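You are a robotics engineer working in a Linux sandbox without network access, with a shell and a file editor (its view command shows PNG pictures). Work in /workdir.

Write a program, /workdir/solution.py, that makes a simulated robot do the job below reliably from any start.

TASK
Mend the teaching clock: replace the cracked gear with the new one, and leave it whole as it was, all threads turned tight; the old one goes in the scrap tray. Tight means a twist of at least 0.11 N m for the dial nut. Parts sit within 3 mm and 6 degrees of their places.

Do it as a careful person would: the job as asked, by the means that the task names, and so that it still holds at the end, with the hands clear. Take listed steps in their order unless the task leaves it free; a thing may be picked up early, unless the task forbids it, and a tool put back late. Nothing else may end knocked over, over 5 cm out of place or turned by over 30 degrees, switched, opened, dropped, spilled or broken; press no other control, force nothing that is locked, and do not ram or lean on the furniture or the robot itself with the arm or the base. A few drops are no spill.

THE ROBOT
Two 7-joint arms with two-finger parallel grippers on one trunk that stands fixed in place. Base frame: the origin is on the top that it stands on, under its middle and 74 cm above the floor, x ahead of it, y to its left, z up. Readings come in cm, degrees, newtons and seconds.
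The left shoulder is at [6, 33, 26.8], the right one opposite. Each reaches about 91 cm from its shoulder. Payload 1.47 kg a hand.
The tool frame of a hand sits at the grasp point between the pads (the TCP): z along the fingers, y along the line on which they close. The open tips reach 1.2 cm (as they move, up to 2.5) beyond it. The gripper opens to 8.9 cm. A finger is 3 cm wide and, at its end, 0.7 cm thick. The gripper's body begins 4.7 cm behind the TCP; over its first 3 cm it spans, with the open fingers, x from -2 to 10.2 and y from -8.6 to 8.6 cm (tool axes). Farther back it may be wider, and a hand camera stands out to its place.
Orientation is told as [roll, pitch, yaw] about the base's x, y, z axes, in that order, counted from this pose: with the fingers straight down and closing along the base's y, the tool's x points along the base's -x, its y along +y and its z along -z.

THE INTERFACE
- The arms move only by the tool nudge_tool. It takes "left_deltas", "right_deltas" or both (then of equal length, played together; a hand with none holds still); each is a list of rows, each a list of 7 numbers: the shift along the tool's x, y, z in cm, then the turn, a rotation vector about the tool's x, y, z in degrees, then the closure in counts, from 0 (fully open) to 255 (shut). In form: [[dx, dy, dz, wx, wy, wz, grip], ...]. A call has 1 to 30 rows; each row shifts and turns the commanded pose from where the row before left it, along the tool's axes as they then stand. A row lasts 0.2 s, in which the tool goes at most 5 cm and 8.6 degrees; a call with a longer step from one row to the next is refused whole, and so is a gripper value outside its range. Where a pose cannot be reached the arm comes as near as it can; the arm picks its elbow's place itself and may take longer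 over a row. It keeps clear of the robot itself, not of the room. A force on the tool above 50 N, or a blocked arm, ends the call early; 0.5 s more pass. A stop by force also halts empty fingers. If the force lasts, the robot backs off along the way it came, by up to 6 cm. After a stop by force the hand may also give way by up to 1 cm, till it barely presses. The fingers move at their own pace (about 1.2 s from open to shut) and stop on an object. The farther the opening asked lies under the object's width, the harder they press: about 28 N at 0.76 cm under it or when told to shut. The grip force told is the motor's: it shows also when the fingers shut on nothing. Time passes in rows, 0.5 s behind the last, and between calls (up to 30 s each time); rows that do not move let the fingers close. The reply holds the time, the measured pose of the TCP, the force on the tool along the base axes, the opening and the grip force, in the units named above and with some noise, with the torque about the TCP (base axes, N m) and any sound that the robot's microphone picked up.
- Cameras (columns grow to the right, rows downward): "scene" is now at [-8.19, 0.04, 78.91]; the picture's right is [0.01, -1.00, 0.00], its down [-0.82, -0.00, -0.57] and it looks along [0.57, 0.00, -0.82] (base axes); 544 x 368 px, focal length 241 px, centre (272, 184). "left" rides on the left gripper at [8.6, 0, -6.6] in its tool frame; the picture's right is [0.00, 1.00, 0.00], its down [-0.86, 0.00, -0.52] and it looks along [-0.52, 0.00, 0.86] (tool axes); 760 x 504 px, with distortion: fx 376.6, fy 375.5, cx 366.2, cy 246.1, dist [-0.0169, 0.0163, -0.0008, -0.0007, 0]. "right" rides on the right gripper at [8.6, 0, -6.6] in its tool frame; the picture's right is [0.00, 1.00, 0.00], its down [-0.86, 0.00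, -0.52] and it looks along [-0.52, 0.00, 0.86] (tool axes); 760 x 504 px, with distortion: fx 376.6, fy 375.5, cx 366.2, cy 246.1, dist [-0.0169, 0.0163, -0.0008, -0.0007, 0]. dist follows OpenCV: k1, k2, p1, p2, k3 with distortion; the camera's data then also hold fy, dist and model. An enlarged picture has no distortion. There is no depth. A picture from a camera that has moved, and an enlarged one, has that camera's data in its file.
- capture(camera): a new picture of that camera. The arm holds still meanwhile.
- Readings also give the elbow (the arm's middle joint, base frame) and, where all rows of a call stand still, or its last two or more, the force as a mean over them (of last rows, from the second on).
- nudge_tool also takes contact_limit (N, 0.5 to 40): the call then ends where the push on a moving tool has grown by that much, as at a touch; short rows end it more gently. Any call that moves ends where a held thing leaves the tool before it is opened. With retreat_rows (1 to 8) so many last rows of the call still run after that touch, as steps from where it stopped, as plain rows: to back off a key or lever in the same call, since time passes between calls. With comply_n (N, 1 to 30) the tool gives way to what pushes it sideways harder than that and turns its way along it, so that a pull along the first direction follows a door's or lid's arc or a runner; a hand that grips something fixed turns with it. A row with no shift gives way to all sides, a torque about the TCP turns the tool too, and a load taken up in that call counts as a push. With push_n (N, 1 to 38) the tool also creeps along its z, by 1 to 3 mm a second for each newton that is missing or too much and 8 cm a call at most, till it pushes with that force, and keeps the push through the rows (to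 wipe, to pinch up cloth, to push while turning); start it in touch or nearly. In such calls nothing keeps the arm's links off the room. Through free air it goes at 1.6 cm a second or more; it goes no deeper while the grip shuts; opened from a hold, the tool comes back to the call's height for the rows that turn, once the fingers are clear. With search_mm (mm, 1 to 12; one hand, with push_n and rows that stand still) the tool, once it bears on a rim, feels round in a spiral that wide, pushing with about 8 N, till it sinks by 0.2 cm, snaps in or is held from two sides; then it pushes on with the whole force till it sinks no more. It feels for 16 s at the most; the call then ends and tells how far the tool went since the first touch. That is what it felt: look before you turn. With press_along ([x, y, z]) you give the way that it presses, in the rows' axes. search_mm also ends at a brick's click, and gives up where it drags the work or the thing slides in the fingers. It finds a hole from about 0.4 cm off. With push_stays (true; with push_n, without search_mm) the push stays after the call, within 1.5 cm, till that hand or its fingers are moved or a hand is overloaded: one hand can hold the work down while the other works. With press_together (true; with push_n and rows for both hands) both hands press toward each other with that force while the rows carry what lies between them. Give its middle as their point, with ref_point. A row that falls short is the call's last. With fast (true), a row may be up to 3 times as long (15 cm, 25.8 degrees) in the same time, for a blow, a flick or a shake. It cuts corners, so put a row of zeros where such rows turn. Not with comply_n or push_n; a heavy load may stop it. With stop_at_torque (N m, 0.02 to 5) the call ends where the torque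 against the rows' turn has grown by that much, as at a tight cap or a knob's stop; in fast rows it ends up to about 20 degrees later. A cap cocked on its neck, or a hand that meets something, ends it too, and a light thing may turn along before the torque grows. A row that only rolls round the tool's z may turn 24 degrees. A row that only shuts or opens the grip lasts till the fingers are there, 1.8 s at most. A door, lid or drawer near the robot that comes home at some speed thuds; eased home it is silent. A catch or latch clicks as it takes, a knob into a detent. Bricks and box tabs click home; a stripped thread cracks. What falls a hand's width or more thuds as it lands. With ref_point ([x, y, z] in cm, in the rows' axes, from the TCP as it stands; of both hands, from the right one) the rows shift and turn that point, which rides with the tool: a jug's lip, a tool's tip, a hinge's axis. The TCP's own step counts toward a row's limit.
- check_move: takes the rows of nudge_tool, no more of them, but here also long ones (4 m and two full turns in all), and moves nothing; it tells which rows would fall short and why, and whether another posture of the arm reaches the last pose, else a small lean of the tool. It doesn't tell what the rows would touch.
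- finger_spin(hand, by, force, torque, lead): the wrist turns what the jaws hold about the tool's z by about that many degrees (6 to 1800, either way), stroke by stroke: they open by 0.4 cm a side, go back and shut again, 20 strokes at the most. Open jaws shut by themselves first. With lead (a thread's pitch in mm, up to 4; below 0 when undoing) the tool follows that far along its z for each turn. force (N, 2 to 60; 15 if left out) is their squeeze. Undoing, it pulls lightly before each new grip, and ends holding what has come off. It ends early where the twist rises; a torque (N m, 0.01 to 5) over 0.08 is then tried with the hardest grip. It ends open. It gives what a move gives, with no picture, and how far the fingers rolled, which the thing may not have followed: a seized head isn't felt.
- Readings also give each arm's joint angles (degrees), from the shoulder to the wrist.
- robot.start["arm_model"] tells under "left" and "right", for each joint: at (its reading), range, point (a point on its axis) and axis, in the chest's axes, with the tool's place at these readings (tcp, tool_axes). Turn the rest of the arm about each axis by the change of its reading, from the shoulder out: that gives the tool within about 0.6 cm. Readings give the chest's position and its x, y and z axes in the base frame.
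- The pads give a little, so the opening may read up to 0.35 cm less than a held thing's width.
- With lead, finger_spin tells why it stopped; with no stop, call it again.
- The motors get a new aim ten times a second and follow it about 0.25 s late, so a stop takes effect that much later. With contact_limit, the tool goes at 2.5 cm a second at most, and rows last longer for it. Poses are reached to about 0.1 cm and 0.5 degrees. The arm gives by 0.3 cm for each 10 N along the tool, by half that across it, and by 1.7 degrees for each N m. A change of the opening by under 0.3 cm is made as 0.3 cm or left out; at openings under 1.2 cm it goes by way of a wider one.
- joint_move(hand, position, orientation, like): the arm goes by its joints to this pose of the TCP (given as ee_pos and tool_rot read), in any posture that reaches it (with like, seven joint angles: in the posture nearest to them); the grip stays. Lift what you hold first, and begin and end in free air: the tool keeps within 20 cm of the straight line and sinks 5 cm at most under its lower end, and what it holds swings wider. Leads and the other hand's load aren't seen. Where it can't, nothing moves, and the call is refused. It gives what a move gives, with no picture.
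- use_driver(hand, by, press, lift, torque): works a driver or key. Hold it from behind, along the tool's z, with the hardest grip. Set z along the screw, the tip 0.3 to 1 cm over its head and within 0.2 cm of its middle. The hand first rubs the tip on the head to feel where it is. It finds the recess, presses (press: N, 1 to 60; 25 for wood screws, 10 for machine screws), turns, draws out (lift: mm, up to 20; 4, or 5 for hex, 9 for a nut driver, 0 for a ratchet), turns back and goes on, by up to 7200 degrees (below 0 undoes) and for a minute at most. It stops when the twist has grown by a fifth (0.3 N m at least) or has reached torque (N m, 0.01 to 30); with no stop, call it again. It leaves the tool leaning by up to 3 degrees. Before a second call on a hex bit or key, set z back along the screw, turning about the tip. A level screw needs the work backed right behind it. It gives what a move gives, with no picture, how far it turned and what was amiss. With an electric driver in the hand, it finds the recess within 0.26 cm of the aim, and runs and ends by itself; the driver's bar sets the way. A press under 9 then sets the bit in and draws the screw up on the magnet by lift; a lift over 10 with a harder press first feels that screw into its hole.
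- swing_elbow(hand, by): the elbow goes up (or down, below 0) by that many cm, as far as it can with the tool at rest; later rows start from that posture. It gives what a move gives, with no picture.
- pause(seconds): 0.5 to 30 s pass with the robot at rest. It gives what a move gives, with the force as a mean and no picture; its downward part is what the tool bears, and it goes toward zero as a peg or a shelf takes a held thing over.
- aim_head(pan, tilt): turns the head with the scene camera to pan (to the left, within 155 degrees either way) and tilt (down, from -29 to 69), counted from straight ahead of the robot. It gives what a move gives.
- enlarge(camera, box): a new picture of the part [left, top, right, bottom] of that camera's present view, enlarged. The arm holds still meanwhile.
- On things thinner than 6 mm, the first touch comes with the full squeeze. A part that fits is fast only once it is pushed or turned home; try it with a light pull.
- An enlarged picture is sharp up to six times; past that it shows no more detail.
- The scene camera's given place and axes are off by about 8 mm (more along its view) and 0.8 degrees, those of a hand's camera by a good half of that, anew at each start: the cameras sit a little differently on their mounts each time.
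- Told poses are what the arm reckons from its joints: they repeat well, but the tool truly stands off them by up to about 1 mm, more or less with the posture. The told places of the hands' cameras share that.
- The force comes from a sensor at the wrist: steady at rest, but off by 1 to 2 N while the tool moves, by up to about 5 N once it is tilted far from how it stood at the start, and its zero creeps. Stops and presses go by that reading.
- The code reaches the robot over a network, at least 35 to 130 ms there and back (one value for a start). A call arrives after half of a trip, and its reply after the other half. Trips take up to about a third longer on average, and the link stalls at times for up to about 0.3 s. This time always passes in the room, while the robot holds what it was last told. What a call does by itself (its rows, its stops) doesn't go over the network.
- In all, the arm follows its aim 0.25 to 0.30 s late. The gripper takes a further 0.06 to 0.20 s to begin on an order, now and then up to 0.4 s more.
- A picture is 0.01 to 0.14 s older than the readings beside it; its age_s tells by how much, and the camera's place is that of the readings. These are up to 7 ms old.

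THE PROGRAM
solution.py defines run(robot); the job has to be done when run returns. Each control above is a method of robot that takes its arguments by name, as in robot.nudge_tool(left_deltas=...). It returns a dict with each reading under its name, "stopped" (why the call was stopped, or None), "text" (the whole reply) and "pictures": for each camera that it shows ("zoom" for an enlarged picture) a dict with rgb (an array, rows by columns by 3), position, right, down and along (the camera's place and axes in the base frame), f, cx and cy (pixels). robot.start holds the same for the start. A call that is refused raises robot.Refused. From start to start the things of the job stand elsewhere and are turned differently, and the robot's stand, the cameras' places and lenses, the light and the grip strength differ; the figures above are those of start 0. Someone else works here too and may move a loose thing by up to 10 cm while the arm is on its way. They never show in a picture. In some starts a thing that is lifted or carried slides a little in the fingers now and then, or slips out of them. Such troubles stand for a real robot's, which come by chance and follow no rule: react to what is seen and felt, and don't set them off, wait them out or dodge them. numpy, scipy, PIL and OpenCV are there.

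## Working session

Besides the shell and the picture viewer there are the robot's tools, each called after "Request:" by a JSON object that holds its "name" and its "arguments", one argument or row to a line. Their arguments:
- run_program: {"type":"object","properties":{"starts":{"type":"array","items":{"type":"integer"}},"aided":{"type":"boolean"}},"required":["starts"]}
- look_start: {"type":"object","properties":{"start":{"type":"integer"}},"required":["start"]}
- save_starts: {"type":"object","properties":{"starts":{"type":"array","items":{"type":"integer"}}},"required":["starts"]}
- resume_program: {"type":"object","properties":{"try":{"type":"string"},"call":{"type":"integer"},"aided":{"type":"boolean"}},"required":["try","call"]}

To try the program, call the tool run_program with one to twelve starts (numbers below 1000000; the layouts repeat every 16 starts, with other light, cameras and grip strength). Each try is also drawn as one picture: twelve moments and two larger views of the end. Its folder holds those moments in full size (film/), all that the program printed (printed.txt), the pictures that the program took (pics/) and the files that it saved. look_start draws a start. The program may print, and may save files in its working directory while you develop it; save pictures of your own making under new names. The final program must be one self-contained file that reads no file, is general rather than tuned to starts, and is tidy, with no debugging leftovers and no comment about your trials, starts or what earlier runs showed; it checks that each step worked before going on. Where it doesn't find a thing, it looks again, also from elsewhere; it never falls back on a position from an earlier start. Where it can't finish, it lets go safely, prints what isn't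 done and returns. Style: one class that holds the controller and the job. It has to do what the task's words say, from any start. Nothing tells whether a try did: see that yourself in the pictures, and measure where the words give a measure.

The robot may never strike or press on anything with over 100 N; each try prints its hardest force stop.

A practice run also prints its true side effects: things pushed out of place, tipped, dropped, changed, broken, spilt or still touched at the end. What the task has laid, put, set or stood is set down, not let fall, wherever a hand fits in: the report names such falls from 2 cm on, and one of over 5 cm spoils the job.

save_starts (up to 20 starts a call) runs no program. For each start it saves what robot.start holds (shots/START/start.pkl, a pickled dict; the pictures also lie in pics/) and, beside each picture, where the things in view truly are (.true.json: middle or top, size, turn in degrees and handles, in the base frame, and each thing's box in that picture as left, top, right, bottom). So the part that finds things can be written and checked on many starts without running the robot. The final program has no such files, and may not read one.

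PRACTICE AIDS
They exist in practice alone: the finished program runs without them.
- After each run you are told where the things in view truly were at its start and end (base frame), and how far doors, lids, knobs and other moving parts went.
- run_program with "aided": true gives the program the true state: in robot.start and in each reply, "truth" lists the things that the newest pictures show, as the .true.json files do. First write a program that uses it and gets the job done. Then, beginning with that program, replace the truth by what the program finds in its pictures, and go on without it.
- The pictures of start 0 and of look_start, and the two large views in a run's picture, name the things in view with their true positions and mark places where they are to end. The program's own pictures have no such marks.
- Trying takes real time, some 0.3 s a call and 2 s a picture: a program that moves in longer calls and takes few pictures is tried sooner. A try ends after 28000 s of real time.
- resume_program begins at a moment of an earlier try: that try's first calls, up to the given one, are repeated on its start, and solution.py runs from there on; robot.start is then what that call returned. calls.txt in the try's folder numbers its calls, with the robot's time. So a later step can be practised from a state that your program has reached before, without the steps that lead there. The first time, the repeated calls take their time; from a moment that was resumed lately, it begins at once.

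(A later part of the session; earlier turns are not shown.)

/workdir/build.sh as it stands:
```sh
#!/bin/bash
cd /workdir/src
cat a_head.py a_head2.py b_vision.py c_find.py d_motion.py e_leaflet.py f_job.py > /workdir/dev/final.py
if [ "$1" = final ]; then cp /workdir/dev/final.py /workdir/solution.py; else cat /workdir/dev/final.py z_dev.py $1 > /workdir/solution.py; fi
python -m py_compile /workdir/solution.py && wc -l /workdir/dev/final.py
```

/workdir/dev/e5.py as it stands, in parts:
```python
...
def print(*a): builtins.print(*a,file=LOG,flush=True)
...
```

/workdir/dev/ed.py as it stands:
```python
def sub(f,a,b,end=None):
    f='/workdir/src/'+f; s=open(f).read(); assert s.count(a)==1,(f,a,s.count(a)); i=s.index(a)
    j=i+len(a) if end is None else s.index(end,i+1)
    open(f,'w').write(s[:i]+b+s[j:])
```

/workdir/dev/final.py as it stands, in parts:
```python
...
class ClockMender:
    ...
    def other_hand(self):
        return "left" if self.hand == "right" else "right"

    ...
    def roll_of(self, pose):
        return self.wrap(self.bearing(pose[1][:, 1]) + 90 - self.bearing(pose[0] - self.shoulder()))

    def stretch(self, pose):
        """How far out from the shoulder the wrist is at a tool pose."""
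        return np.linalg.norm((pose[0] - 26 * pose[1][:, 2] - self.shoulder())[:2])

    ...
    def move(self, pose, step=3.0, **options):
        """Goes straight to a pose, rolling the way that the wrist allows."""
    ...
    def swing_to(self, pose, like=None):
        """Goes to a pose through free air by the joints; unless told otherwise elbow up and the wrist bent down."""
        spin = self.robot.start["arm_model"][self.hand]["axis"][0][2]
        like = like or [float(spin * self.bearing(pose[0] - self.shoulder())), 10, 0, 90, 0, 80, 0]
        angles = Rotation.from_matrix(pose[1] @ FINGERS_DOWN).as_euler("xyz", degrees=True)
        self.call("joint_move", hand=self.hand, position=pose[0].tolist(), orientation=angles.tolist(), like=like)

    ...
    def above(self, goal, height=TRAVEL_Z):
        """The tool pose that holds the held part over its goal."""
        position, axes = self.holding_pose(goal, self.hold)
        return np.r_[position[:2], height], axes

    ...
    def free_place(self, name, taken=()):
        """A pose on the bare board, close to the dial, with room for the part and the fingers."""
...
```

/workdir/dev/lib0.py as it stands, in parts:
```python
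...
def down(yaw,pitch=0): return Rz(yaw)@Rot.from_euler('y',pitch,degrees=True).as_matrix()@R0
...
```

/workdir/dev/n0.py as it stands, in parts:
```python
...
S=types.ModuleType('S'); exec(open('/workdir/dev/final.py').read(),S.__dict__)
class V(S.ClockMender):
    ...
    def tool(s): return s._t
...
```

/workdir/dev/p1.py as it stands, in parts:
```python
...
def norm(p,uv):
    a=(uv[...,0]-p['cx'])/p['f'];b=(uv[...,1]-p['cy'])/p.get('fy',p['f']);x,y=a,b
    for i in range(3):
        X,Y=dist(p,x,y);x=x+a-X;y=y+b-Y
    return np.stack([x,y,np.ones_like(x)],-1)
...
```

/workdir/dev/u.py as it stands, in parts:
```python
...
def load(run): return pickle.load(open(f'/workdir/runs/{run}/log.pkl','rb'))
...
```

```bash
cd /workdir/src; export OMP_NUM_THREADS=1; cat >> ../dev/ed.py <<'E'

def rep(a, b):
    import glob
    f = [f for f in sorted(glob.glob('[a-f]*.py')) if a in open(f).read()][0]
    s = open(f).read(); assert s.count(a) == 1, (f, a); open(f, 'w').write(s.replace(a, b))
E
PYTHONPATH=$PYTHONPATH:../dev python - <<'E'
from ed import rep
rep('''        """Goes to a pose by way of a height that clears the clock; tells whether it met something on the way down."""''',
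    '''        """Goes to a pose by way of a height that clears the clock; tells whether something kept it from there."""''')
rep('''            self.swing_to((np.r_[position[:2], 24], axes))
            self.move(above)
''','''            with suppress(self.robot.Refused):
                self.swing_to((np.r_[position[:2], 24], axes))
            self.move(above)
            if np.linalg.norm(self.tool()[0] - above[0]) > 2:
                return True
''')
rep('''                effort = 5 * crowding + abs(aside) + abs(self.roll_of((start, axes))) / 500
''','''                effort = (5 * crowding + abs(aside) + abs(self.roll_of((start, axes))) / 500
                          + max(self.stretch((start, axes)) - self.span, 0))
''')
rep('''                + 5 * abs(reach - np.clip(reach, 30, self.span - 2)))
''','''                + 5 * abs(reach - np.clip(reach, 30, self.span - 2)))
        if self.leaflet_way:      # keep away from the arm that holds the leaflet
            arm = np.linspace(*[self.state[f"{self.other_hand()}_{joint}"][:2] for joint in ("elbow", "ee_pos")], 12)
            cost += 3 * np.maximum(20 - np.linalg.norm(points[..., None, :2] - arm, axis=-1).min(-1), 0)
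''')
E
cd ..; ./build.sh; cd dev; cat > fp.py <<'E'
from n0 import *
for run,el,ee in (('044_start153',(26,-26),None),('044_start137',(26,-24),None),('044_start169',(25,-23),None),('044_start155',(21,-53),None)):
    m=V(run); st=pickle.load(open(f'/workdir/runs/{run}/states.pkl','rb')); m.__dict__.update(pickle.loads(st[min(st)]))
    m.state={'right_elbow':[*el,45],'right_ee_pos':list(m.leaflet_way[-1][0][0])}
    out=[]
    for n in (S.NUT,S.MINUTE,S.HOUR):
        p=m.free_place(n); m.poses[n]=p; m.stack.remove(n); out.append(m.f(p)[:14])
    print(run,np.round(m.state['right_ee_pos']),m.span,*out, m.f(m.poses[S.NEW_GEAR]))
E
python fp.py
```

```text
1788 /workdir/dev/final.py
044_start153 [ 80. -29.  29.] 62.0 <16.10 2.00 0. <-16.10 -2.00  <14.10 8.40 0. <17.13 -6.27 0.80|0 0.0 0>
044_start137 [ 75. -29.  28.] 62.0 <16.30 1.80 0. <-16.10 -2.20  <14.10 8.40 0. <18.55 -6.55 0.80|0 0.0 0>
044_start169 [ 68. -39.  29.] 62.0 <-16.10 -2.40  <16.30 1.80 0. <21.90 2.80 0. <18.61 -6.61 0.80|0 0.0 0>
044_start155 [ 63. -49.  27.] 62.0 <-15.90 -3.20  <16.30 1.00 0. <21.70 2.40 0. <18.65 -6.57 0.80|0 0.0 0>
```

```bash
cd /workdir; ls; wc -l src/*.py; grep -n "def free_place" -A48 src/f_job.py; cat dev/fp.py
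```

```text
__pycache__
build.sh
dev
pics
runs
shots
solution.py
src
src_v1
src_v2
src_v3
src_v4
src_v5
src_v6
src_v7
start0
   91 src/a_head.py
   23 src/a_head2.py
  378 src/b_vision.py
  132 src/c_find.py
  842 src/d_motion.py
  210 src/e_leaflet.py
  112 src/f_job.py
   67 src/z_dev.py
 1855 total
from n0 import *
for run,el,ee in (('044_start153',(26,-26),None),('044_start137',(26,-24),None),('044_start169',(25,-23),None),('044_start155',(21,-53),None)):
    m=V(run); st=pickle.load(open(f'/workdir/runs/{run}/states.pkl','rb')); m.__dict__.update(pickle.loads(st[min(st)]))
    m.state={'right_elbow':[*el,45],'right_ee_pos':list(m.leaflet_way[-1][0][0])}
    out=[]
    for n in (S.NUT,S.MINUTE,S.HOUR):
        p=m.free_place(n); m.poses[n]=p; m.stack.remove(n); out.append(m.f(p)[:14])
    print(run,np.round(m.state['right_ee_pos']),m.span,*out, m.f(m.poses[S.NEW_GEAR]))
```

```bash
cd /workdir; grep -n "def free_place" -A52 src/*.py | cut -d- -f3- | head -90; cat src/f_job.py
```

```text
src/d_motion.py:614:    def free_place(self, name, taken=()):
        """A pose on the bare board, close to the dial, with room for the part and the fingers."""
        part, axes = PARTS[name], self.seat(name)[1]
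        points, room = self.bare
        room = room.copy()
        for x, y, radius, _ in [*self.obstacles(name), *[(*place[:2], 1.5, 0) for place in taken]]:
            room = np.minimum(room, np.hypot(points[..., 0] - x, points[..., 1] - y) - radius)
        lack = np.maximum(4.6 - room, 0)
        for x in np.arange(3, part.pointer[3] + 1, 1.0) if part.pointer else ():
            columns, rows = np.round(self.turn(UP * part.turn)[:2, 0] * x / 0.2).astype(int)
            lack = np.maximum(lack, 1.8 - np.roll(room, (-rows, -columns), (0, 1)))
        local, reach = self.in_clock(points), np.linalg.norm((points - self.shoulder())[..., :2], axis=-1)
        cost = (20 * lack + np.hypot(local[..., 0], local[..., 1]) + 2 * np.maximum(local[..., 1] - 2, 0)
                + 5 * abs(reach - np.clip(reach, 30, self.span - 2)))
        if self.leaflet_way:      # keep away from the arm that holds the leaflet
            arm = np.linspace(*[self.state[f"{self.other_hand()}_{joint}"][:2] for joint in ("elbow", "ee_pos")], 12)
            cost += 3 * np.maximum(20 - np.linalg.norm(points[..., None, :2] - arm, axis=-1).min(-1), 0)
        return points[np.unravel_index(cost.argmin(), cost.shape)], axes

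    def park(self):
        """Lays the held part on the bare board."""
        taken = []
        for _ in range(4):
            position, axes = self.free_place(self.held, taken)
            axes = axes @ self.turn([self.taken.roll, 0, 0])
            position = position + UP * (BOARD_Z - self.lowest(self.held, (position, axes)))
            axes = self.reachable_turn(position, axes)
            self.travel(self.above((position, axes)))
            self.check_hold()
            if self.lower((position, axes)):
                return
            taken.append(position)
        raise Trouble(f"there is no room to put the {self.held} down")

    def reachable_turn(self, position, axes):
        """The part's axes, turned no more than the wrist needs to put it there; a round part stays as it is."""
        if not PARTS[self.held].pointer:
            axes = self.turn(UP * (self.bearing(self.held_pose()[1][:, 0]) - self.bearing(axes[:, 0]))) @ axes
        obstacles = self.obstacles(self.held)

        def cost(turn):
            pose = self.holding_pose((position, self.turn(UP * turn) @ axes), self.hold)
            return abs(turn) + 999 * (not self.reaches(pose)) + 100 * self.crowding(pose, 3.5, obstacles)

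        return self.turn(UP * min(range(-180, 180, 10), key=cost)) @ axes

    def scrap(self):
        """Lays the held gear in the tray."""
        for height in (TRAVEL_Z, 24, 24):
            self.travel(self.above((self.tray, self.reachable_turn(self.tray, np.eye(3))), height))
            tray = self.find_tray([self.check_hold()[0]])
            if tray is None:
                continue
    # ------------------------------------------------------------------ the job

    def get_ready(self):
        """Finds the clock, frees it if it is covered, and chooses the arm that works on it."""
        if not self.see_dial(self.state["pictures"]["scene"]):
            for self.hand in ("left", "right"):
                self.stand_aside(33)
            self.find_clock()
        if self.dial is not None:
            self.choose_arm()
        self.clear_leaflet()
        if self.dial is None:
            raise Trouble("the clock's dial is nowhere to be seen")
        self.survey()

    def put_away(self, name):
        """Takes a part off the clock, or from wherever it lies, and lays it aside."""
        if name == NUT and name in self.stack:
            self.unscrew()
        else:
            self.take(name, (self.tray, self.seat(name)[1]) if name == OLD_GEAR else self.free_place(name))
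        if name == OLD_GEAR:
            self.scrap()
        else:
            self.park()

    def put_on(self, name):
        """Takes a part and mounts it; a part that will not go on as it is held is laid down again."""
        self.take(name, self.seat(name))
        if not (self.screw_on() if name == NUT else self.slide_on(name)):
            self.shift(UP * max(TRAVEL_Z - self.tool()[0][2], 0.1), 0.4, contact_limit=10)
            return self.park()
        if name not in self.stack:
            self.stack.append(name)
        self.poses[name] = self.seat(name)
        self.let_go()
        self.check_clock()
        self.true_up(name)
        if name == NUT and self.twist < TIGHT + 0.02:
            self.misfits.add(NUT)

    def next_step(self):
        """Does what the clock needs next; tells whether there was anything to do."""
        sound = self.stack == MENDED[:len(self.stack)] and not self.misfits
        wanted = MENDED[len(self.stack)] if sound and self.stack != MENDED else None
        on_dial = {name for name, pose in self.poses.items() if np.hypot(*self.in_clock(pose[0])[:2]) < DIAL_RADIUS}
        in_the_way = sorted((self.strays | on_dial) - {wanted} - set(self.stack))
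        if self.held:
            self.park()
        elif in_the_way:
            self.put_away(in_the_way[0])
        elif not sound:
            self.put_away(self.stack[-1])
        elif not self.scrapped:
            self.put_away(OLD_GEAR)
        elif wanted:
            self.put_on(wanted)
        else:
            return False
        return True

    def note_loss(self):
        """Opens the empty fingers and marks the part that got away."""
        name, self.held = self.held, None
        if name:
            self.poses[name] = self.tool()[0], self.poses[name][1]
            self.strays.add(name)
            self.misfits.discard(name)
            self.stack = [other for other in self.stack if other != name]
        self.jaws(max(4.0, self.reading("opening") + 1.3))

    def note_block(self):
        """Backs out; after a block at a far reach the wrist keeps closer to the shoulder."""
        if self.stretch(self.tool()) > 58:
            self.span = min(self.span, self.stretch(self.tool()) - 4)
        self.retreat(TRAVEL_Z)

    def withdraw(self):
        """Lays down whatever is still held and takes the hand clear."""
        for step in (lambda: self.held and self.park(), lambda: self.let_go(4.5), lambda: self.retreat(28),
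                     self.return_leaflet):
            try:
                step()
            except (Trouble, self.robot.Refused) as trouble:
                print(f"While clearing up: {trouble}.")
                self.held = None
        if self.leaflet_way:
            print("The leaflet is not back in its place.")

    def mend(self):
        try:
            self.get_ready()
            for _ in range(30):
                try:
                    if not self.next_step():
                        print(f"The clock is mended; the nut took {self.twist:.2f} N m.")
                        break
                except Slipped:
                    self.note_loss()
                except Blocked:
                    self.note_block()
            else:
                raise Trouble("too many steps went wrong")
        except (Trouble, self.robot.Refused) as trouble:
            missing = [name for name in MENDED if name not in self.stack or name in self.misfits]
            print(f"Not finished: {trouble}. Not mounted rightly: {', '.join(missing) or 'nothing'}. "
                  f"The cracked gear is {'' if self.scrapped else 'not '}in the tray.")
        self.withdraw()


def run(robot):
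    ClockMender(robot).mend()
```

```bash
cd /workdir; cat src/a_head.py src/a_head2.py src/d_motion.py | head -520
```

```text
"""Mends the teaching clock: swaps the cracked gear for the new one and rebuilds the dial.

Lengths are in cm, angles in degrees. A pose is a pair (position, rotation matrix) in the base
frame. The clock's frame has x toward the 3 and y toward the 12. A part's frame lies in the middle
of its underside, with z along its bore and x along its pointer.
"""
from collections import namedtuple
from contextlib import contextmanager, suppress
from functools import cache
from itertools import combinations, product
from types import SimpleNamespace

import cv2
import numpy as np
from scipy.ndimage import gaussian_filter1d
from scipy.optimize import least_squares
from scipy.spatial.transform import Rotation

NUT, MINUTE, HOUR, OLD_GEAR, NEW_GEAR = "dial nut", "minute hand", "hour hand", "cracked gear", "new gear"
MENDED = [NEW_GEAR, HOUR, MINUTE, NUT]       # what sits on the mended clock, from below
YELLOW = {NUT, OLD_GEAR, NEW_GEAR}           # parts that are hard to tell apart by their colour

# A way to take a part that lies rolled so far about its x: the width between the fingers, the spot
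# between their tips and the headings open to the hand. A makeshift grip only serves to move it aside.
Grip = namedtuple("Grip", "roll width spot headings makeshift", defaults=[False])
ANY, ALONG, ENDS = range(0, 360, 15), (0, 180, -15, 15, 165, 195), (0, 180)

# hue, saturation, shade: its colour.  discs: (radius, bottom, top).
# pointer: (half width, neck, barb, tip, bottom, top).  grips: the one for mounting comes first.
# handle: (x, z) of the other hand's finger tips when that takes it by its flat end.
# seat, turn: its place on the clock.  pin: height of the top of the pin that it slides over.
GEAR = dict(discs=[(3.24, 0.05, 0.45), (0.95, 0, 2.1)], pointer=None,
            grips=[Grip(0, 1.6, (0, 0, 0.8), ANY), Grip(180, 6.4, (0, 0, 1.05), ANY)],
            handle=(1.8, 0.25), seat=(0, -4.2, 2.8), turn=0, pin=4.4)
PARTS = {
    NUT: SimpleNamespace(
        hue=(25, 56), saturation=0.45, shade=(0.55, 1), discs=[(1.37, 0, 1.17)], pointer=None,
        grips=[Grip(0, 2.7, (0, 0, 0.25), ANY), Grip(0, 2.7, (0, 0, 0.65), ANY, True),
               Grip(90, 1.17, (0, -0.2, 0.58), ENDS, True)],
        seat=(0, 0, 7.2), turn=0, pin=8.3),
    MINUTE: SimpleNamespace(
        hue=(205, 250), saturation=0.27, shade=(0.4, 1), discs=[(1.08, 0, 1.07)],
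        pointer=(0.3, 7.58, 0.61, 9.18, 0.12, 0.44),
        grips=[Grip(0, 2.2, (0, 0, 0.25), ALONG), Grip(180, 2.2, (0, 0, 0.8), ALONG),
               Grip(0, 2.2, (0, 0, 0.56), ANY, True),
               *[Grip(roll, width, (x, y, z), ENDS, True) for x in (3, 4.4, 5.8) for roll, width, y, z in (
                   (0, 0.6, 0, 0.12), (180, 0.6, 0, 0.48), (90, 0.32, -0.35, 0.28), (-90, 0.32, 0.35, 0.28))]],
        handle=(6.2, 0.28), seat=(0, 0, 5.98), turn=90, pin=8.3),
    HOUR: SimpleNamespace(
        hue=(338, 374), saturation=0.33, shade=(0.4, 1), discs=[(3.44, 0.03, 0.47), (1.1, 0, 2.1)],
        pointer=(0.45, 4.6, 0.82, 6.21, 1.27, 1.57),
        grips=[Grip(0, 2.2, (0, 0, 0.75), ALONG), Grip(180, 6.8, (0, 0, 1.05), ALONG),
               Grip(0, 1.6, (5.2, 0, 1.0), ENDS, True), Grip(180, 1.6, (5.2, 0, 1.6), ENDS, True)],
        handle=(3.9, 1.42), seat=(0, 0, 3.82), turn=0, pin=8.3),
    OLD_GEAR: SimpleNamespace(hue=(40, 64), saturation=0.27, shade=(0.3, 0.58), **GEAR),
    NEW_GEAR: SimpleNamespace(hue=(38, 62), saturation=0.42, shade=(0.58, 1), **GEAR),
}

BOARD_Z, FACE_Z, TRAY_Z = 0.8, 2.8, 1.2      # heights of the board, the dial's face, the tray's floor
BOARD_HALF = np.array([30.5, 15.0])
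ELBOW_ROOM = np.array([46.0, 78.0])          # nothing is carried farther from the dial, for there may be walls
FACE_RADIUS, DIAL_RADIUS, TRAY_HALF = 10.79, 11.6, 5.5
LEAF_LENGTH, PANEL = 42, 29.7                # the printed panel of the leaflet that stands behind the board
PITCH = 0.125                                # of the nut's thread
TIGHT, TIGHTEN_TO = 0.11, 0.175              # N m

LYING = [0.6, 0.6, 0.04, 2, 2, 6]            # how far a part that lies at rest may be off its known pose
SEATED = [0.04, 0.04, 0.4, 1.5, 1.5, 8]      # and one that sits on its pin

TIP = 2.55                                   # the nearly shut finger tips reach this far beyond the TCP
HOVER = 2.8                                  # the hand looks at a part from so far above its grasp
TRAVEL_Z = 13.2                              # TCP height at which a held part clears the arbor
WRIST_RANGE = 145                            # roll either way from "camera away from the shoulder"
AHEAD = np.array([48.0, 0.0, 0.0])           # a spot on the table that both hands reach with ease
UP = np.array([0.0, 0.0, 1.0])
FINGERS_DOWN = np.diag([-1.0, 1.0, -1.0])    # the tool's axes at roll, pitch and yaw zero


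class Trouble(Exception):
    """A step did not work and the job cannot go on."""


class Slipped(Trouble):
    """The part is no longer held well; it has to be found and taken anew."""


class Blocked(Trouble):
    """The arm met something where it expected free air."""


class ClockMender:
    def __init__(self, robot):
        self.robot = robot
        self.state = robot.start
        self.hand = "right"
        self.grip = {"left": 0, "right": 0}
        self.span = 69.0                     # how far from the shoulder the wrist may go without need
        self.mount = np.zeros(6)             # error of the hand camera's place and axes
        self.white = np.ones(3)              # colour of the dial's face
        self.dial = None                     # x, y and turn of the dial
        self.tray = None
        self.bare = None                     # points of the board, and their distance from anything on it
        self.poses = {}                      # where each part was seen last
        self.stack = [OLD_GEAR, HOUR, MINUTE, NUT]     # what sits on the clock, from below
        self.misfits = set()                 # parts on the clock that do not sit right
        self.strays = set()                  # parts that got away and lie nobody knows how
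        self.balked = []                     # tool poses at which a part was not seen or not gripped
        self.held = None
        self.taken = None                    # the grip on the held part
        self.hold = None                     # pose of the held part in the tool's frame
        self.leaflet_way = []                # poses and postures by which the other hand took a fallen leaflet aside
        self.scrapped = False
        self.twist = 0.0

    # ------------------------------------------------------------------ the arm

    def call(self, control, **arguments):
        reply = getattr(self.robot, control)(**arguments)
        if f"{self.hand}_ee_pos" in reply:
            self.state = reply
        return reply

    def reading(self, name):
        return self.state[f"{self.hand}_{name}"]

    def tool(self):
        axes = Rotation.from_euler("xyz", self.reading("tool_rot"), degrees=True).as_matrix()
        return np.array(self.reading("ee_pos"), float), axes @ FINGERS_DOWN

    def other_hand(self):
        return "left" if self.hand == "right" else "right"

    @contextmanager
    def helper(self):
        """Lets the other hand work for a while."""
        held, self.held, self.hand = self.held, None, self.other_hand()
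        try:
            yield
        finally:
            self.held, self.hand = held, self.other_hand()

    def shoulder(self, hand=None):
        start = self.robot.start
        return start["chest position"] + np.array(start["arm_model"][hand or self.hand]["point"][0])

    def facing(self, heading):
        """Tool axes with the fingers straight down and the camera on the side of that heading."""
        return self.turn(UP * heading) @ np.diag([1.0, -1.0, -1.0])

    def rolled(self, position, roll):
        """The upright tool pose at a position with the wrist rolled so far from the middle of its range."""
        return position, self.facing(self.bearing(position - self.shoulder()) + roll)

    def roll_of(self, pose):
        return self.wrap(self.bearing(pose[1][:, 1]) + 90 - self.bearing(pose[0] - self.shoulder()))

    def stretch(self, pose):
        """How far out from the shoulder the wrist is at a tool pose."""
        return np.linalg.norm((pose[0] - 26 * pose[1][:, 2] - self.shoulder())[:2])

    def reaches(self, pose):
        return 23.5 < self.stretch(pose) < 70.3 and abs(self.roll_of(pose)) < WRIST_RANGE + 15

    def play(self, rows, **options):
        """Plays rows of shifts and turns; tells whether a stop that was asked for ended them."""
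        rows = [[*map(float, row), self.grip[self.hand]] for row in rows]
        for first in range(0, len(rows), 30):
            reply = self.call("nudge_tool", **{f"{self.hand}_deltas": rows[first:first + 30]}, **options)
            stopped = reply["stopped"] or ""
            if "held thing" in stopped or self.held and self.reading("opening") < 0.3 * self.taken.width:
                raise Slipped("a part slipped out of the fingers")
            if "blocked" in stopped or stopped and not options:
                raise Blocked(f"the arm was stopped: {stopped}")
            if stopped:
                return True
        return False

    def move(self, pose, step=3.0, **options):
        """Goes straight to a pose, rolling the way that the wrist allows."""
        start = self.tool()
        swing = self.wrap(self.bearing(pose[1][:, 1]) - self.bearing(start[1][:, 1]))
        if abs(swing) > 20:
            swing += 360 * np.round((self.roll_of(pose) - self.roll_of(start) - swing) / 360)
        lean = Rotation.from_matrix(start[1].T @ self.turn(-UP * swing) @ pose[1]).as_rotvec(degrees=True)
        shift = pose[0] - start[0]
        count = int(np.ceil(max(np.linalg.norm(shift) / step, (abs(swing) + np.linalg.norm(lean)) / 8.4, 1)))
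        way = [self.turn(UP * swing * share) @ start[1] @ self.turn(lean * share)
               for share in np.linspace(0, 1, count + 1)]
        return self.play([[*(shift / count) @ a, *Rotation.from_matrix(a.T @ b).as_rotvec(degrees=True)]
                          for a, b in zip(way, way[1:])], **options)

    def swing_to(self, pose, like=None):
        """Goes to a pose through free air by the joints; unless told otherwise elbow up and the wrist bent down."""
        spin = self.robot.start["arm_model"][self.hand]["axis"][0][2]
        like = like or [float(spin * self.bearing(pose[0] - self.shoulder())), 10, 0, 90, 0, 80, 0]
        angles = Rotation.from_matrix(pose[1] @ FINGERS_DOWN).as_euler("xyz", degrees=True)
        self.call("joint_move", hand=self.hand, position=pose[0].tolist(), orientation=angles.tolist(), like=like)

    def bend_back(self):
        """Keeps the tool's pose but bends the wrist the other way, as a hand that points outward and level needs it."""
        *arm, twist, bend, roll = self.reading("joint angles")
        with suppress(self.robot.Refused):
            if bend > 0:
                self.swing_to(self.tool(), [*arm, float(self.wrap(twist + 180)), -bend, float(self.wrap(roll + 180))])

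    def shift(self, offset, step=3.0, **options):
        position, axes = self.tool()
        return self.move((position + offset, axes), step, **options)

    def settle(self, pose, within):
        """Goes to a pose until the point just beyond the finger tips lies that near its aim."""
        for _ in range(5):
            position, axes = self.tool()
            miss = (position - pose[0] + 3 * (axes - pose[1])[:, 2]) @ pose[1]
            there = np.linalg.norm(miss * [1, 1, 0.2]) < within and np.allclose(axes, pose[1], atol=0.016)
            if there or np.linalg.norm(self.reading("wrist_force")) > 9:
                return
            self.move(pose)

    def rise(self, height=TRAVEL_Z):
        gap = height - self.tool()[0][2]
        if gap > 0.3:
            self.shift(UP * gap)

    def retreat(self, height):
        """Takes the hand up to a height, and in from a far reach."""
        self.rise()
        position, axes = self.tool()
        out = (position - self.shoulder()) * [1, 1, 0]
        inward = out * min(0, 50 / np.linalg.norm(out) - 1)
        self.move((position + inward + UP * max(height - position[2], 0), axes), 4.5)

    def travel(self, pose):
        """Goes to a pose by way of a height that clears the clock; tells whether something kept it from there."""
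        self.rise()
        position, axes = pose
        above = np.r_[position[:2], max(position[2], TRAVEL_Z)], axes
        self.move(above)
        if np.linalg.norm(self.tool()[0] - above[0]) > 2 and self.reaches(above):     # the arm is in an awkward posture
            self.rise(24)
            with suppress(self.robot.Refused):
                self.swing_to((np.r_[position[:2], 24], axes))
            self.move(above)
            if np.linalg.norm(self.tool()[0] - above[0]) > 2:
                return True
        return position[2] < TRAVEL_Z - 0.1 and self.move(pose, 0.5, contact_limit=6)

    def stroke(self, angle, step=23.0, rise=0.0, **options):
        """Rolls the tool about its own axis; above zero is anticlockwise seen from above."""
        count = max(1, int(np.ceil(abs(angle) / step)))
        return self.play([[0, 0, -rise / count, 0, 0, -angle / count]] * count, **options)

    def aim_jaws(self, opening):
        """Sets the opening that the next rows ask for."""
        self.grip[self.hand] = int(np.interp(opening, [0, 1.2, 2.28, 3.29, 5.4, 8.88], [255, 220, 190, 160, 100, 0]))

    def jaws(self, opening):
        self.aim_jaws(opening)
        self.play([np.zeros(6)])
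        return self.reading("opening")

    def moment(self):
        """The torque on the tool at rest."""
        self.play([np.zeros(6)] * 2)
        return np.array(self.reading("moment"))

    def look(self):
        return self.view_of(self.call("capture", camera=self.hand)["pictures"][self.hand], True)

    def look_closely(self, view, camera, point, radius):
        """An enlarged picture of what lies within the radius around a point of that view."""
        size = np.array(view.rgb.shape[1::-1])
        half = np.clip(view.focal[0] * radius / ((point - view.origin) @ view.axes[:, 2]) / size[1], 0.09, 0.5) * size
        middle = np.clip(self.project(view, point), half, size - half)
        box = [int(value) for value in np.r_[middle - half, middle + half]]
        return self.view_of(self.call("enlarge", camera=camera, box=box)["pictures"]["zoom"], view.on_hand)

    # ------------------------------------------------------------------ getting to know the place

    def see_dial(self, picture):
        """Notes where the dial lies if the head's picture shows it."""
        view = self.view_of(picture, False)
        rough = self.spot_dial(view)
        if rough is not None:
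            close = self.look_closely(view, "scene", np.r_[rough[:2], FACE_Z], 15)
            self.dial = (self.measure_dial(close, rough, known_turn=False) or [None])[0]
        return self.dial is not None

    def find_clock(self):
        """Looks around for the dial with the head; tells whether it was found."""
        for pan, tilt in ((0, 55), (-35, 50), (35, 50), (0, 35)):
            self.call("aim_head", pan=pan, tilt=tilt)
            if self.see_dial(self.call("capture", camera="scene")["pictures"]["scene"]):
                return True
        return False

    def stand_aside(self, distance):
        """Lifts the hand high and takes it that far to its own side."""
        self.retreat(42)
        self.move((np.array([50, np.sign(self.shoulder()[1]) * distance, 46]), self.tool()[1]), 4.5)

    def choose_arm(self):
        """Takes the arm that stays off the side of the 12, where the leaflet stands, if it reaches the whole board."""
        ends = self.on_clock([20, -24], [-7, 8], 0)
        reach = {hand: np.linalg.norm((ends - self.shoulder(hand))[:, :2], axis=1).max() for hand in ("left", "right")}
        if not self.leaflet_way:
            self.hand = min(reach, key=lambda hand: self.in_clock(self.shoulder(hand))[1])
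            if reach[self.hand] > 70:
                self.hand = min(reach, key=reach.get)
            with self.helper():
                self.stand_aside(min(33, np.sign(self.shoulder()[1]) * self.dial[1] + 43))
        if reach[self.hand] > 80:
            raise Trouble("the board is out of reach")
        if self.in_clock(self.shoulder())[1] > 25:      # a stretched upper arm would sink onto the leaflet
            self.span = 62.0

    def survey(self):
        """Looks at the clock from several sides; calibrates the hand camera and finds the tray and the gear."""
        self.rise(36)
        self.swing_to(self.rolled(self.on_clock(0, 0, 35), 0))
        self.aim_jaws(4)
        views = [self.look()]
        for stations in (((10, -2, 23, 110), (-10, -2, 23, -10), (0, 0, 16, -WRIST_RANGE)),
                         ((8, -6, 26, -70), (-8, -6, 26, 50), (0, -3, 20, WRIST_RANGE))):
            for *place, roll in stations:
                self.move(self.rolled(self.on_clock(*place), roll), 4)
                views.append(self.look())
            if self.calibrate(views):
                self.tray = self.find_tray(views)
                if self.tray is not None:
                    break
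        if self.tray is None:
            raise Trouble("the dial or the scrap tray could not be made out")
        self.map_board(views)
        self.poses = {name: self.seat(name) for name in self.stack}
        gears = [blob for view in views for blob in self.blobs(view, NEW_GEAR)
                 if np.linalg.norm(self.in_clock(blob.spot)[:2]) > DIAL_RADIUS]
        if gears:
            spot = min(gears, key=lambda blob: blob.misfit).spot
            self.poses[NEW_GEAR] = np.r_[spot[:2], BOARD_Z], self.seat(NEW_GEAR)[1]
        else:
            self.poses[NEW_GEAR] = self.search(NEW_GEAR)

    def follow_dial(self, view):
        found = self.measure_dial(view, self.dial)
        if found and len(found[2][0]) > 24:
            self.dial = found[0]

    def lookout(self, spot, height, roll):
        """A tool pose within reach from which the camera sees the spot."""
        position = np.r_[spot[:2], height]
        for _ in range(2):
            position = np.r_[spot[:2], height] + self.rolled(position, roll)[1][:, 0] * (height - 14) * 0.4
            x, y, _ = self.in_clock(position)
            out = self.on_clock(np.clip(x, -36, 24), min(y, 6), height) - self.shoulder() * [1, 1, 0]
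            radius = np.hypot(*out[:2])
            reach = np.clip(radius, 26, self.span + 2 - 0.2 * height)
            position = np.r_[self.shoulder()[:2] + out[:2] * reach / radius, height]
        return self.rolled(position, roll)

    def search(self, name):
        """Finds a part that is not where it was, and how it lies."""
        self.aim_jaws(8.8)
        last = self.poses.get(name, self.seat(name))[0]
        others = [pose[0] for other, pose in self.poses.items()
                  if other != name and other not in self.strays and PARTS[other].discs == PARTS[name].discs]
        tried = []
        for spot, height, roll in [(last, 22, 0), (last, 22, 120), (last, 22, -120)] + [
                (self.on_clock(x, -4, 0), 30, roll) for x, roll in ((-20, -90), (-20, 90), (16, 90), (16, -90))]:
            self.travel(self.lookout(spot, height, roll))
            for blob in self.blobs(self.look(), name)[:3]:
                if any(np.linalg.norm((blob.spot - place)[:2]) < 2 for place in others + tried):
                    continue
                sightings = []
                for side in sorted((-110, 0, 110), key=lambda angle: abs(angle - roll - 1)):
                    self.travel(self.lookout(blob.spot, 15, side))
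                    view = self.look()
                    for other in self.blobs(view, name):
                        gaps = np.linalg.norm(other.track - blob.track, axis=1)
                        if gaps.min() < 3:
                            middle = self.on_plane(view, (other.middle + other.far) / 2, other.track[gaps.argmin(), 2])
                            sightings.append((view, self.look_closely(view, self.hand, middle, 7), other))
                            break
                pose, match = self.any_pose(name, sightings) if len(sightings) > 1 else (None, 0)
                if match > 0.7:
                    self.strays.discard(name)
                    return pose
                tried.append(blob.spot)
        raise Trouble(f"the {name} is nowhere to be seen")

    # ------------------------------------------------------------------ taking and putting

    def obstacles(self, but=None):
        """What stands on the board, as upright cylinders (x, y, radius, top)."""
        things = [(*self.dial[:2], DIAL_RADIUS, FACE_Z)]
        things += [(*self.seat(name)[0][:2], 0.45, PARTS[name].pin) for name in (NUT, NEW_GEAR)]
        for along in np.linspace(-1, 1, 9):
            for x, y in ((along, -1), (along, 1), (-1, along), (1, along)):
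                things.append((*self.on_clock(*self.in_clock(self.tray) + 5.2 * np.array([x, y, 0]))[:2], 0.6, 3.0))
        for name, (position, axes) in self.poses.items():
            part = PARTS[name]
            if name != but and name not in self.strays:
                things += [(*position[:2], radius, position[2] + top) for radius, _, top in part.discs]
                for x in np.arange(1.5, part.pointer[3], 0.5) if part.pointer else ():
                    half, neck, barb, _, _, top = part.pointer
                    point = position + axes @ [x, 0, top]
                    things.append((*point[:2], barb if abs(x - neck - 0.3) < 0.6 else half, point[2] + 0.1))
        return np.array(things)

    def crowding(self, pose, opening, obstacles):
        """How deep the open gripper would get into the things around it and toward the leaflet."""
        inner, tip = opening / 2, self.finger_tip(opening - 1.4)
        profile = (0, 0), (0.8, 0), (1.0, 0.6), (1.25, 1.2), (1.45, 1.75), (1.9, 2.9), (2.3, 4.1)
        points = [(x, side * (inner + out), tip - back)
                  for side in (-1, 1) for x in np.linspace(-1.5, 1.5, 5) for out, back in profile]
        points += [(x, y, -4.7) for x in (-2, 4, 10.2) for y in (-7, -3, 0, 3, 7)]
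        points = pose[0] + np.array(points) @ pose[1].T
        sideways = obstacles[:, 2] + 0.3 - np.linalg.norm(points[:, None, :2] - obstacles[:, :2], axis=2)
        depth = np.minimum(sideways, obstacles[:, 3] + 0.05 - points[:, 2:]).max(1)
        local = self.in_clock(points)
        ground = BOARD_Z * (abs(local[:, :2]) < BOARD_HALF + 1).all(1) + 0.05
        return max(depth.max(), (ground - points[:, 2]).max(), 0.2 * (local[:, 1].max() - 18), 0)

    def holding_pose(self, goal, hold):
        """The tool pose that puts a part so held at the goal."""
        axes = goal[1] @ hold[1].T
        return goal[0] - axes @ hold[0], axes

    def above(self, goal, height=TRAVEL_Z):
        """The tool pose that holds the held part over its goal."""
        position, axes = self.holding_pose(goal, self.hold)
        return np.r_[position[:2], height], axes

    def grasp(self, grip, heading, lean=0, aside=0, play=1.4):
        """Works a grip out: the camera toward a heading of the part's frame, the tool leaning and set off so far."""
        side = self.turn([-grip.roll, 0, 0])
        axes = side @ self.facing(heading) @ self.turn([0, lean, 0])
        tips = grip.spot + side[:, 2] * 1.5 * abs(np.sin(np.radians(lean))) + axes[:, 0] * aside
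        hold = (axes[:, 2] * self.finger_tip(grip.width) - tips) @ axes, axes.T
        cost = 42 * grip.makeshift + abs(lean) + 8 * abs(aside) + 16 * (1.4 - play)
        if grip.headings is ALONG:
            backward = heading > 90
            cost += 8 * (heading % 180 > 0) + (20 * (not backward) if grip.roll else 4 * backward)
        return SimpleNamespace(grip=grip, hold=hold, opening=grip.width + play, cost=cost)

    def grasps(self, name, pose):
        """The ways to take a part that lies like this."""
        roll = self.bearing(pose[1][2, :0:-1])
        for grip in PARTS[name].grips[:1 if name in self.stack else None]:
            if abs(self.wrap(grip.roll - roll)) < 55:
                stances = [(lean, 0) for lean in (0, -6, 6, -12, 12, -20, 20)[:5 if name in (NUT, MINUTE) else 7]]
                if grip.makeshift:
                    stances[3:] = (0, -0.9), (0, 0.9)
                for heading, stance, play in product(grip.headings, stances, (1.4, 0.9)):
                    yield self.grasp(grip, heading, *stance, play)

    def plan_grasp(self, name, pose, goal):
        """The grasp that is clear and within reach here and, if it can be, at the goal; and whether it is cramped."""
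        obstacles, choices = self.obstacles(name), []
        for grasp in self.grasps(name, pose):
            here = self.holding_pose(pose, grasp.hold)
            if not self.reaches(here) or self.tilt(-here[1][:, 2]) > 55:
                continue
            hover = here[0] - here[1][:, 2] * HOVER, here[1]
            crowding = max(self.crowding(at, grasp.opening, obstacles) for at in (here, hover))
            balks = sum(np.linalg.norm(at - here[0]) < 0.7 and abs(axes[:, 1] @ here[1][:, 1]) > 0.95
                        for at, axes in self.balked)
            cramp = 80 * crowding + 300 * max(crowding - 0.2, 0) + 70 * balks
            cost = (cramp + grasp.cost + 6 * max(self.stretch(here) - self.span, 0)
                    + abs(self.roll_of(here) - self.roll_of(self.tool())) / 100)
            if grasp.grip is PARTS[name].grips[0]:
                there = self.holding_pose(goal, grasp.hold)
                cost += min(20 * self.crowding(there, grasp.opening, obstacles) + 40 * (not self.reaches(there)), 40)
            choices.append((cost, cramp, grasp))
        _, cramp, grasp = min(choices, key=lambda choice: choice[0], default=(0, np.inf, None))
        return grasp, cramp > 60

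    def locate(self, name):
        """Looks for a part that got away; one that has landed on its pin counts as sitting wrongly there."""
        position, _ = self.poses[name] = self.search(name)
        if np.linalg.norm((position - self.seat(name)[0])[:2]) < 0.5 and position[2] < PARTS[name].pin - 0.1:
            self.stack += [name] * (name not in self.stack)
            self.misfits.add(name)
            raise Slipped(f"the {name} has fallen back on its pin")
        self.stack = [other for other in self.stack if other != name]
        self.misfits.discard(name)

    def approach(self, name, goal):
        """Hovers over the part and looks at it; gives the grasp planned for it."""
        for _ in range(8):
            if name in self.strays:
                self.locate(name)
            pose = self.poses[name]
            if 55 < self.tilt(pose[1][:, 2]) < 125 and self.tip_over(name):
                continue
            grasp, cramped = self.plan_grasp(name, pose, goal)
            if cramped and name not in self.stack and self.push_clear(name):
                continue
            if grasp is None:
                raise Trouble(f"the {name} lies where the fingers cannot get at it")
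            position, axes = self.holding_pose(pose, grasp.hold)
            self.aim_jaws(grasp.opening)
            if self.travel((position - axes[:, 2] * HOVER, axes)):
                self.balked.append((position, axes))
                continue
            view = self.look()
            if name in self.stack:
                self.follow_dial(view)
                found, match = self.inspect(name, view)
            else:
                found, match = self.look_for(name, view, pose, LYING, covered=True)
            if match > (0.45 if name in self.stack else 0.7):
                self.poses[name] = found
                if np.linalg.norm(found[0] - pose[0]) < 1 and found[1][:, 0] @ pose[1][:, 0] > 0.9:
                    return grasp
            else:
                self.strays.add(name)
                self.balked.append((position, axes))
        raise Trouble(f"the {name} could not be approached")
```

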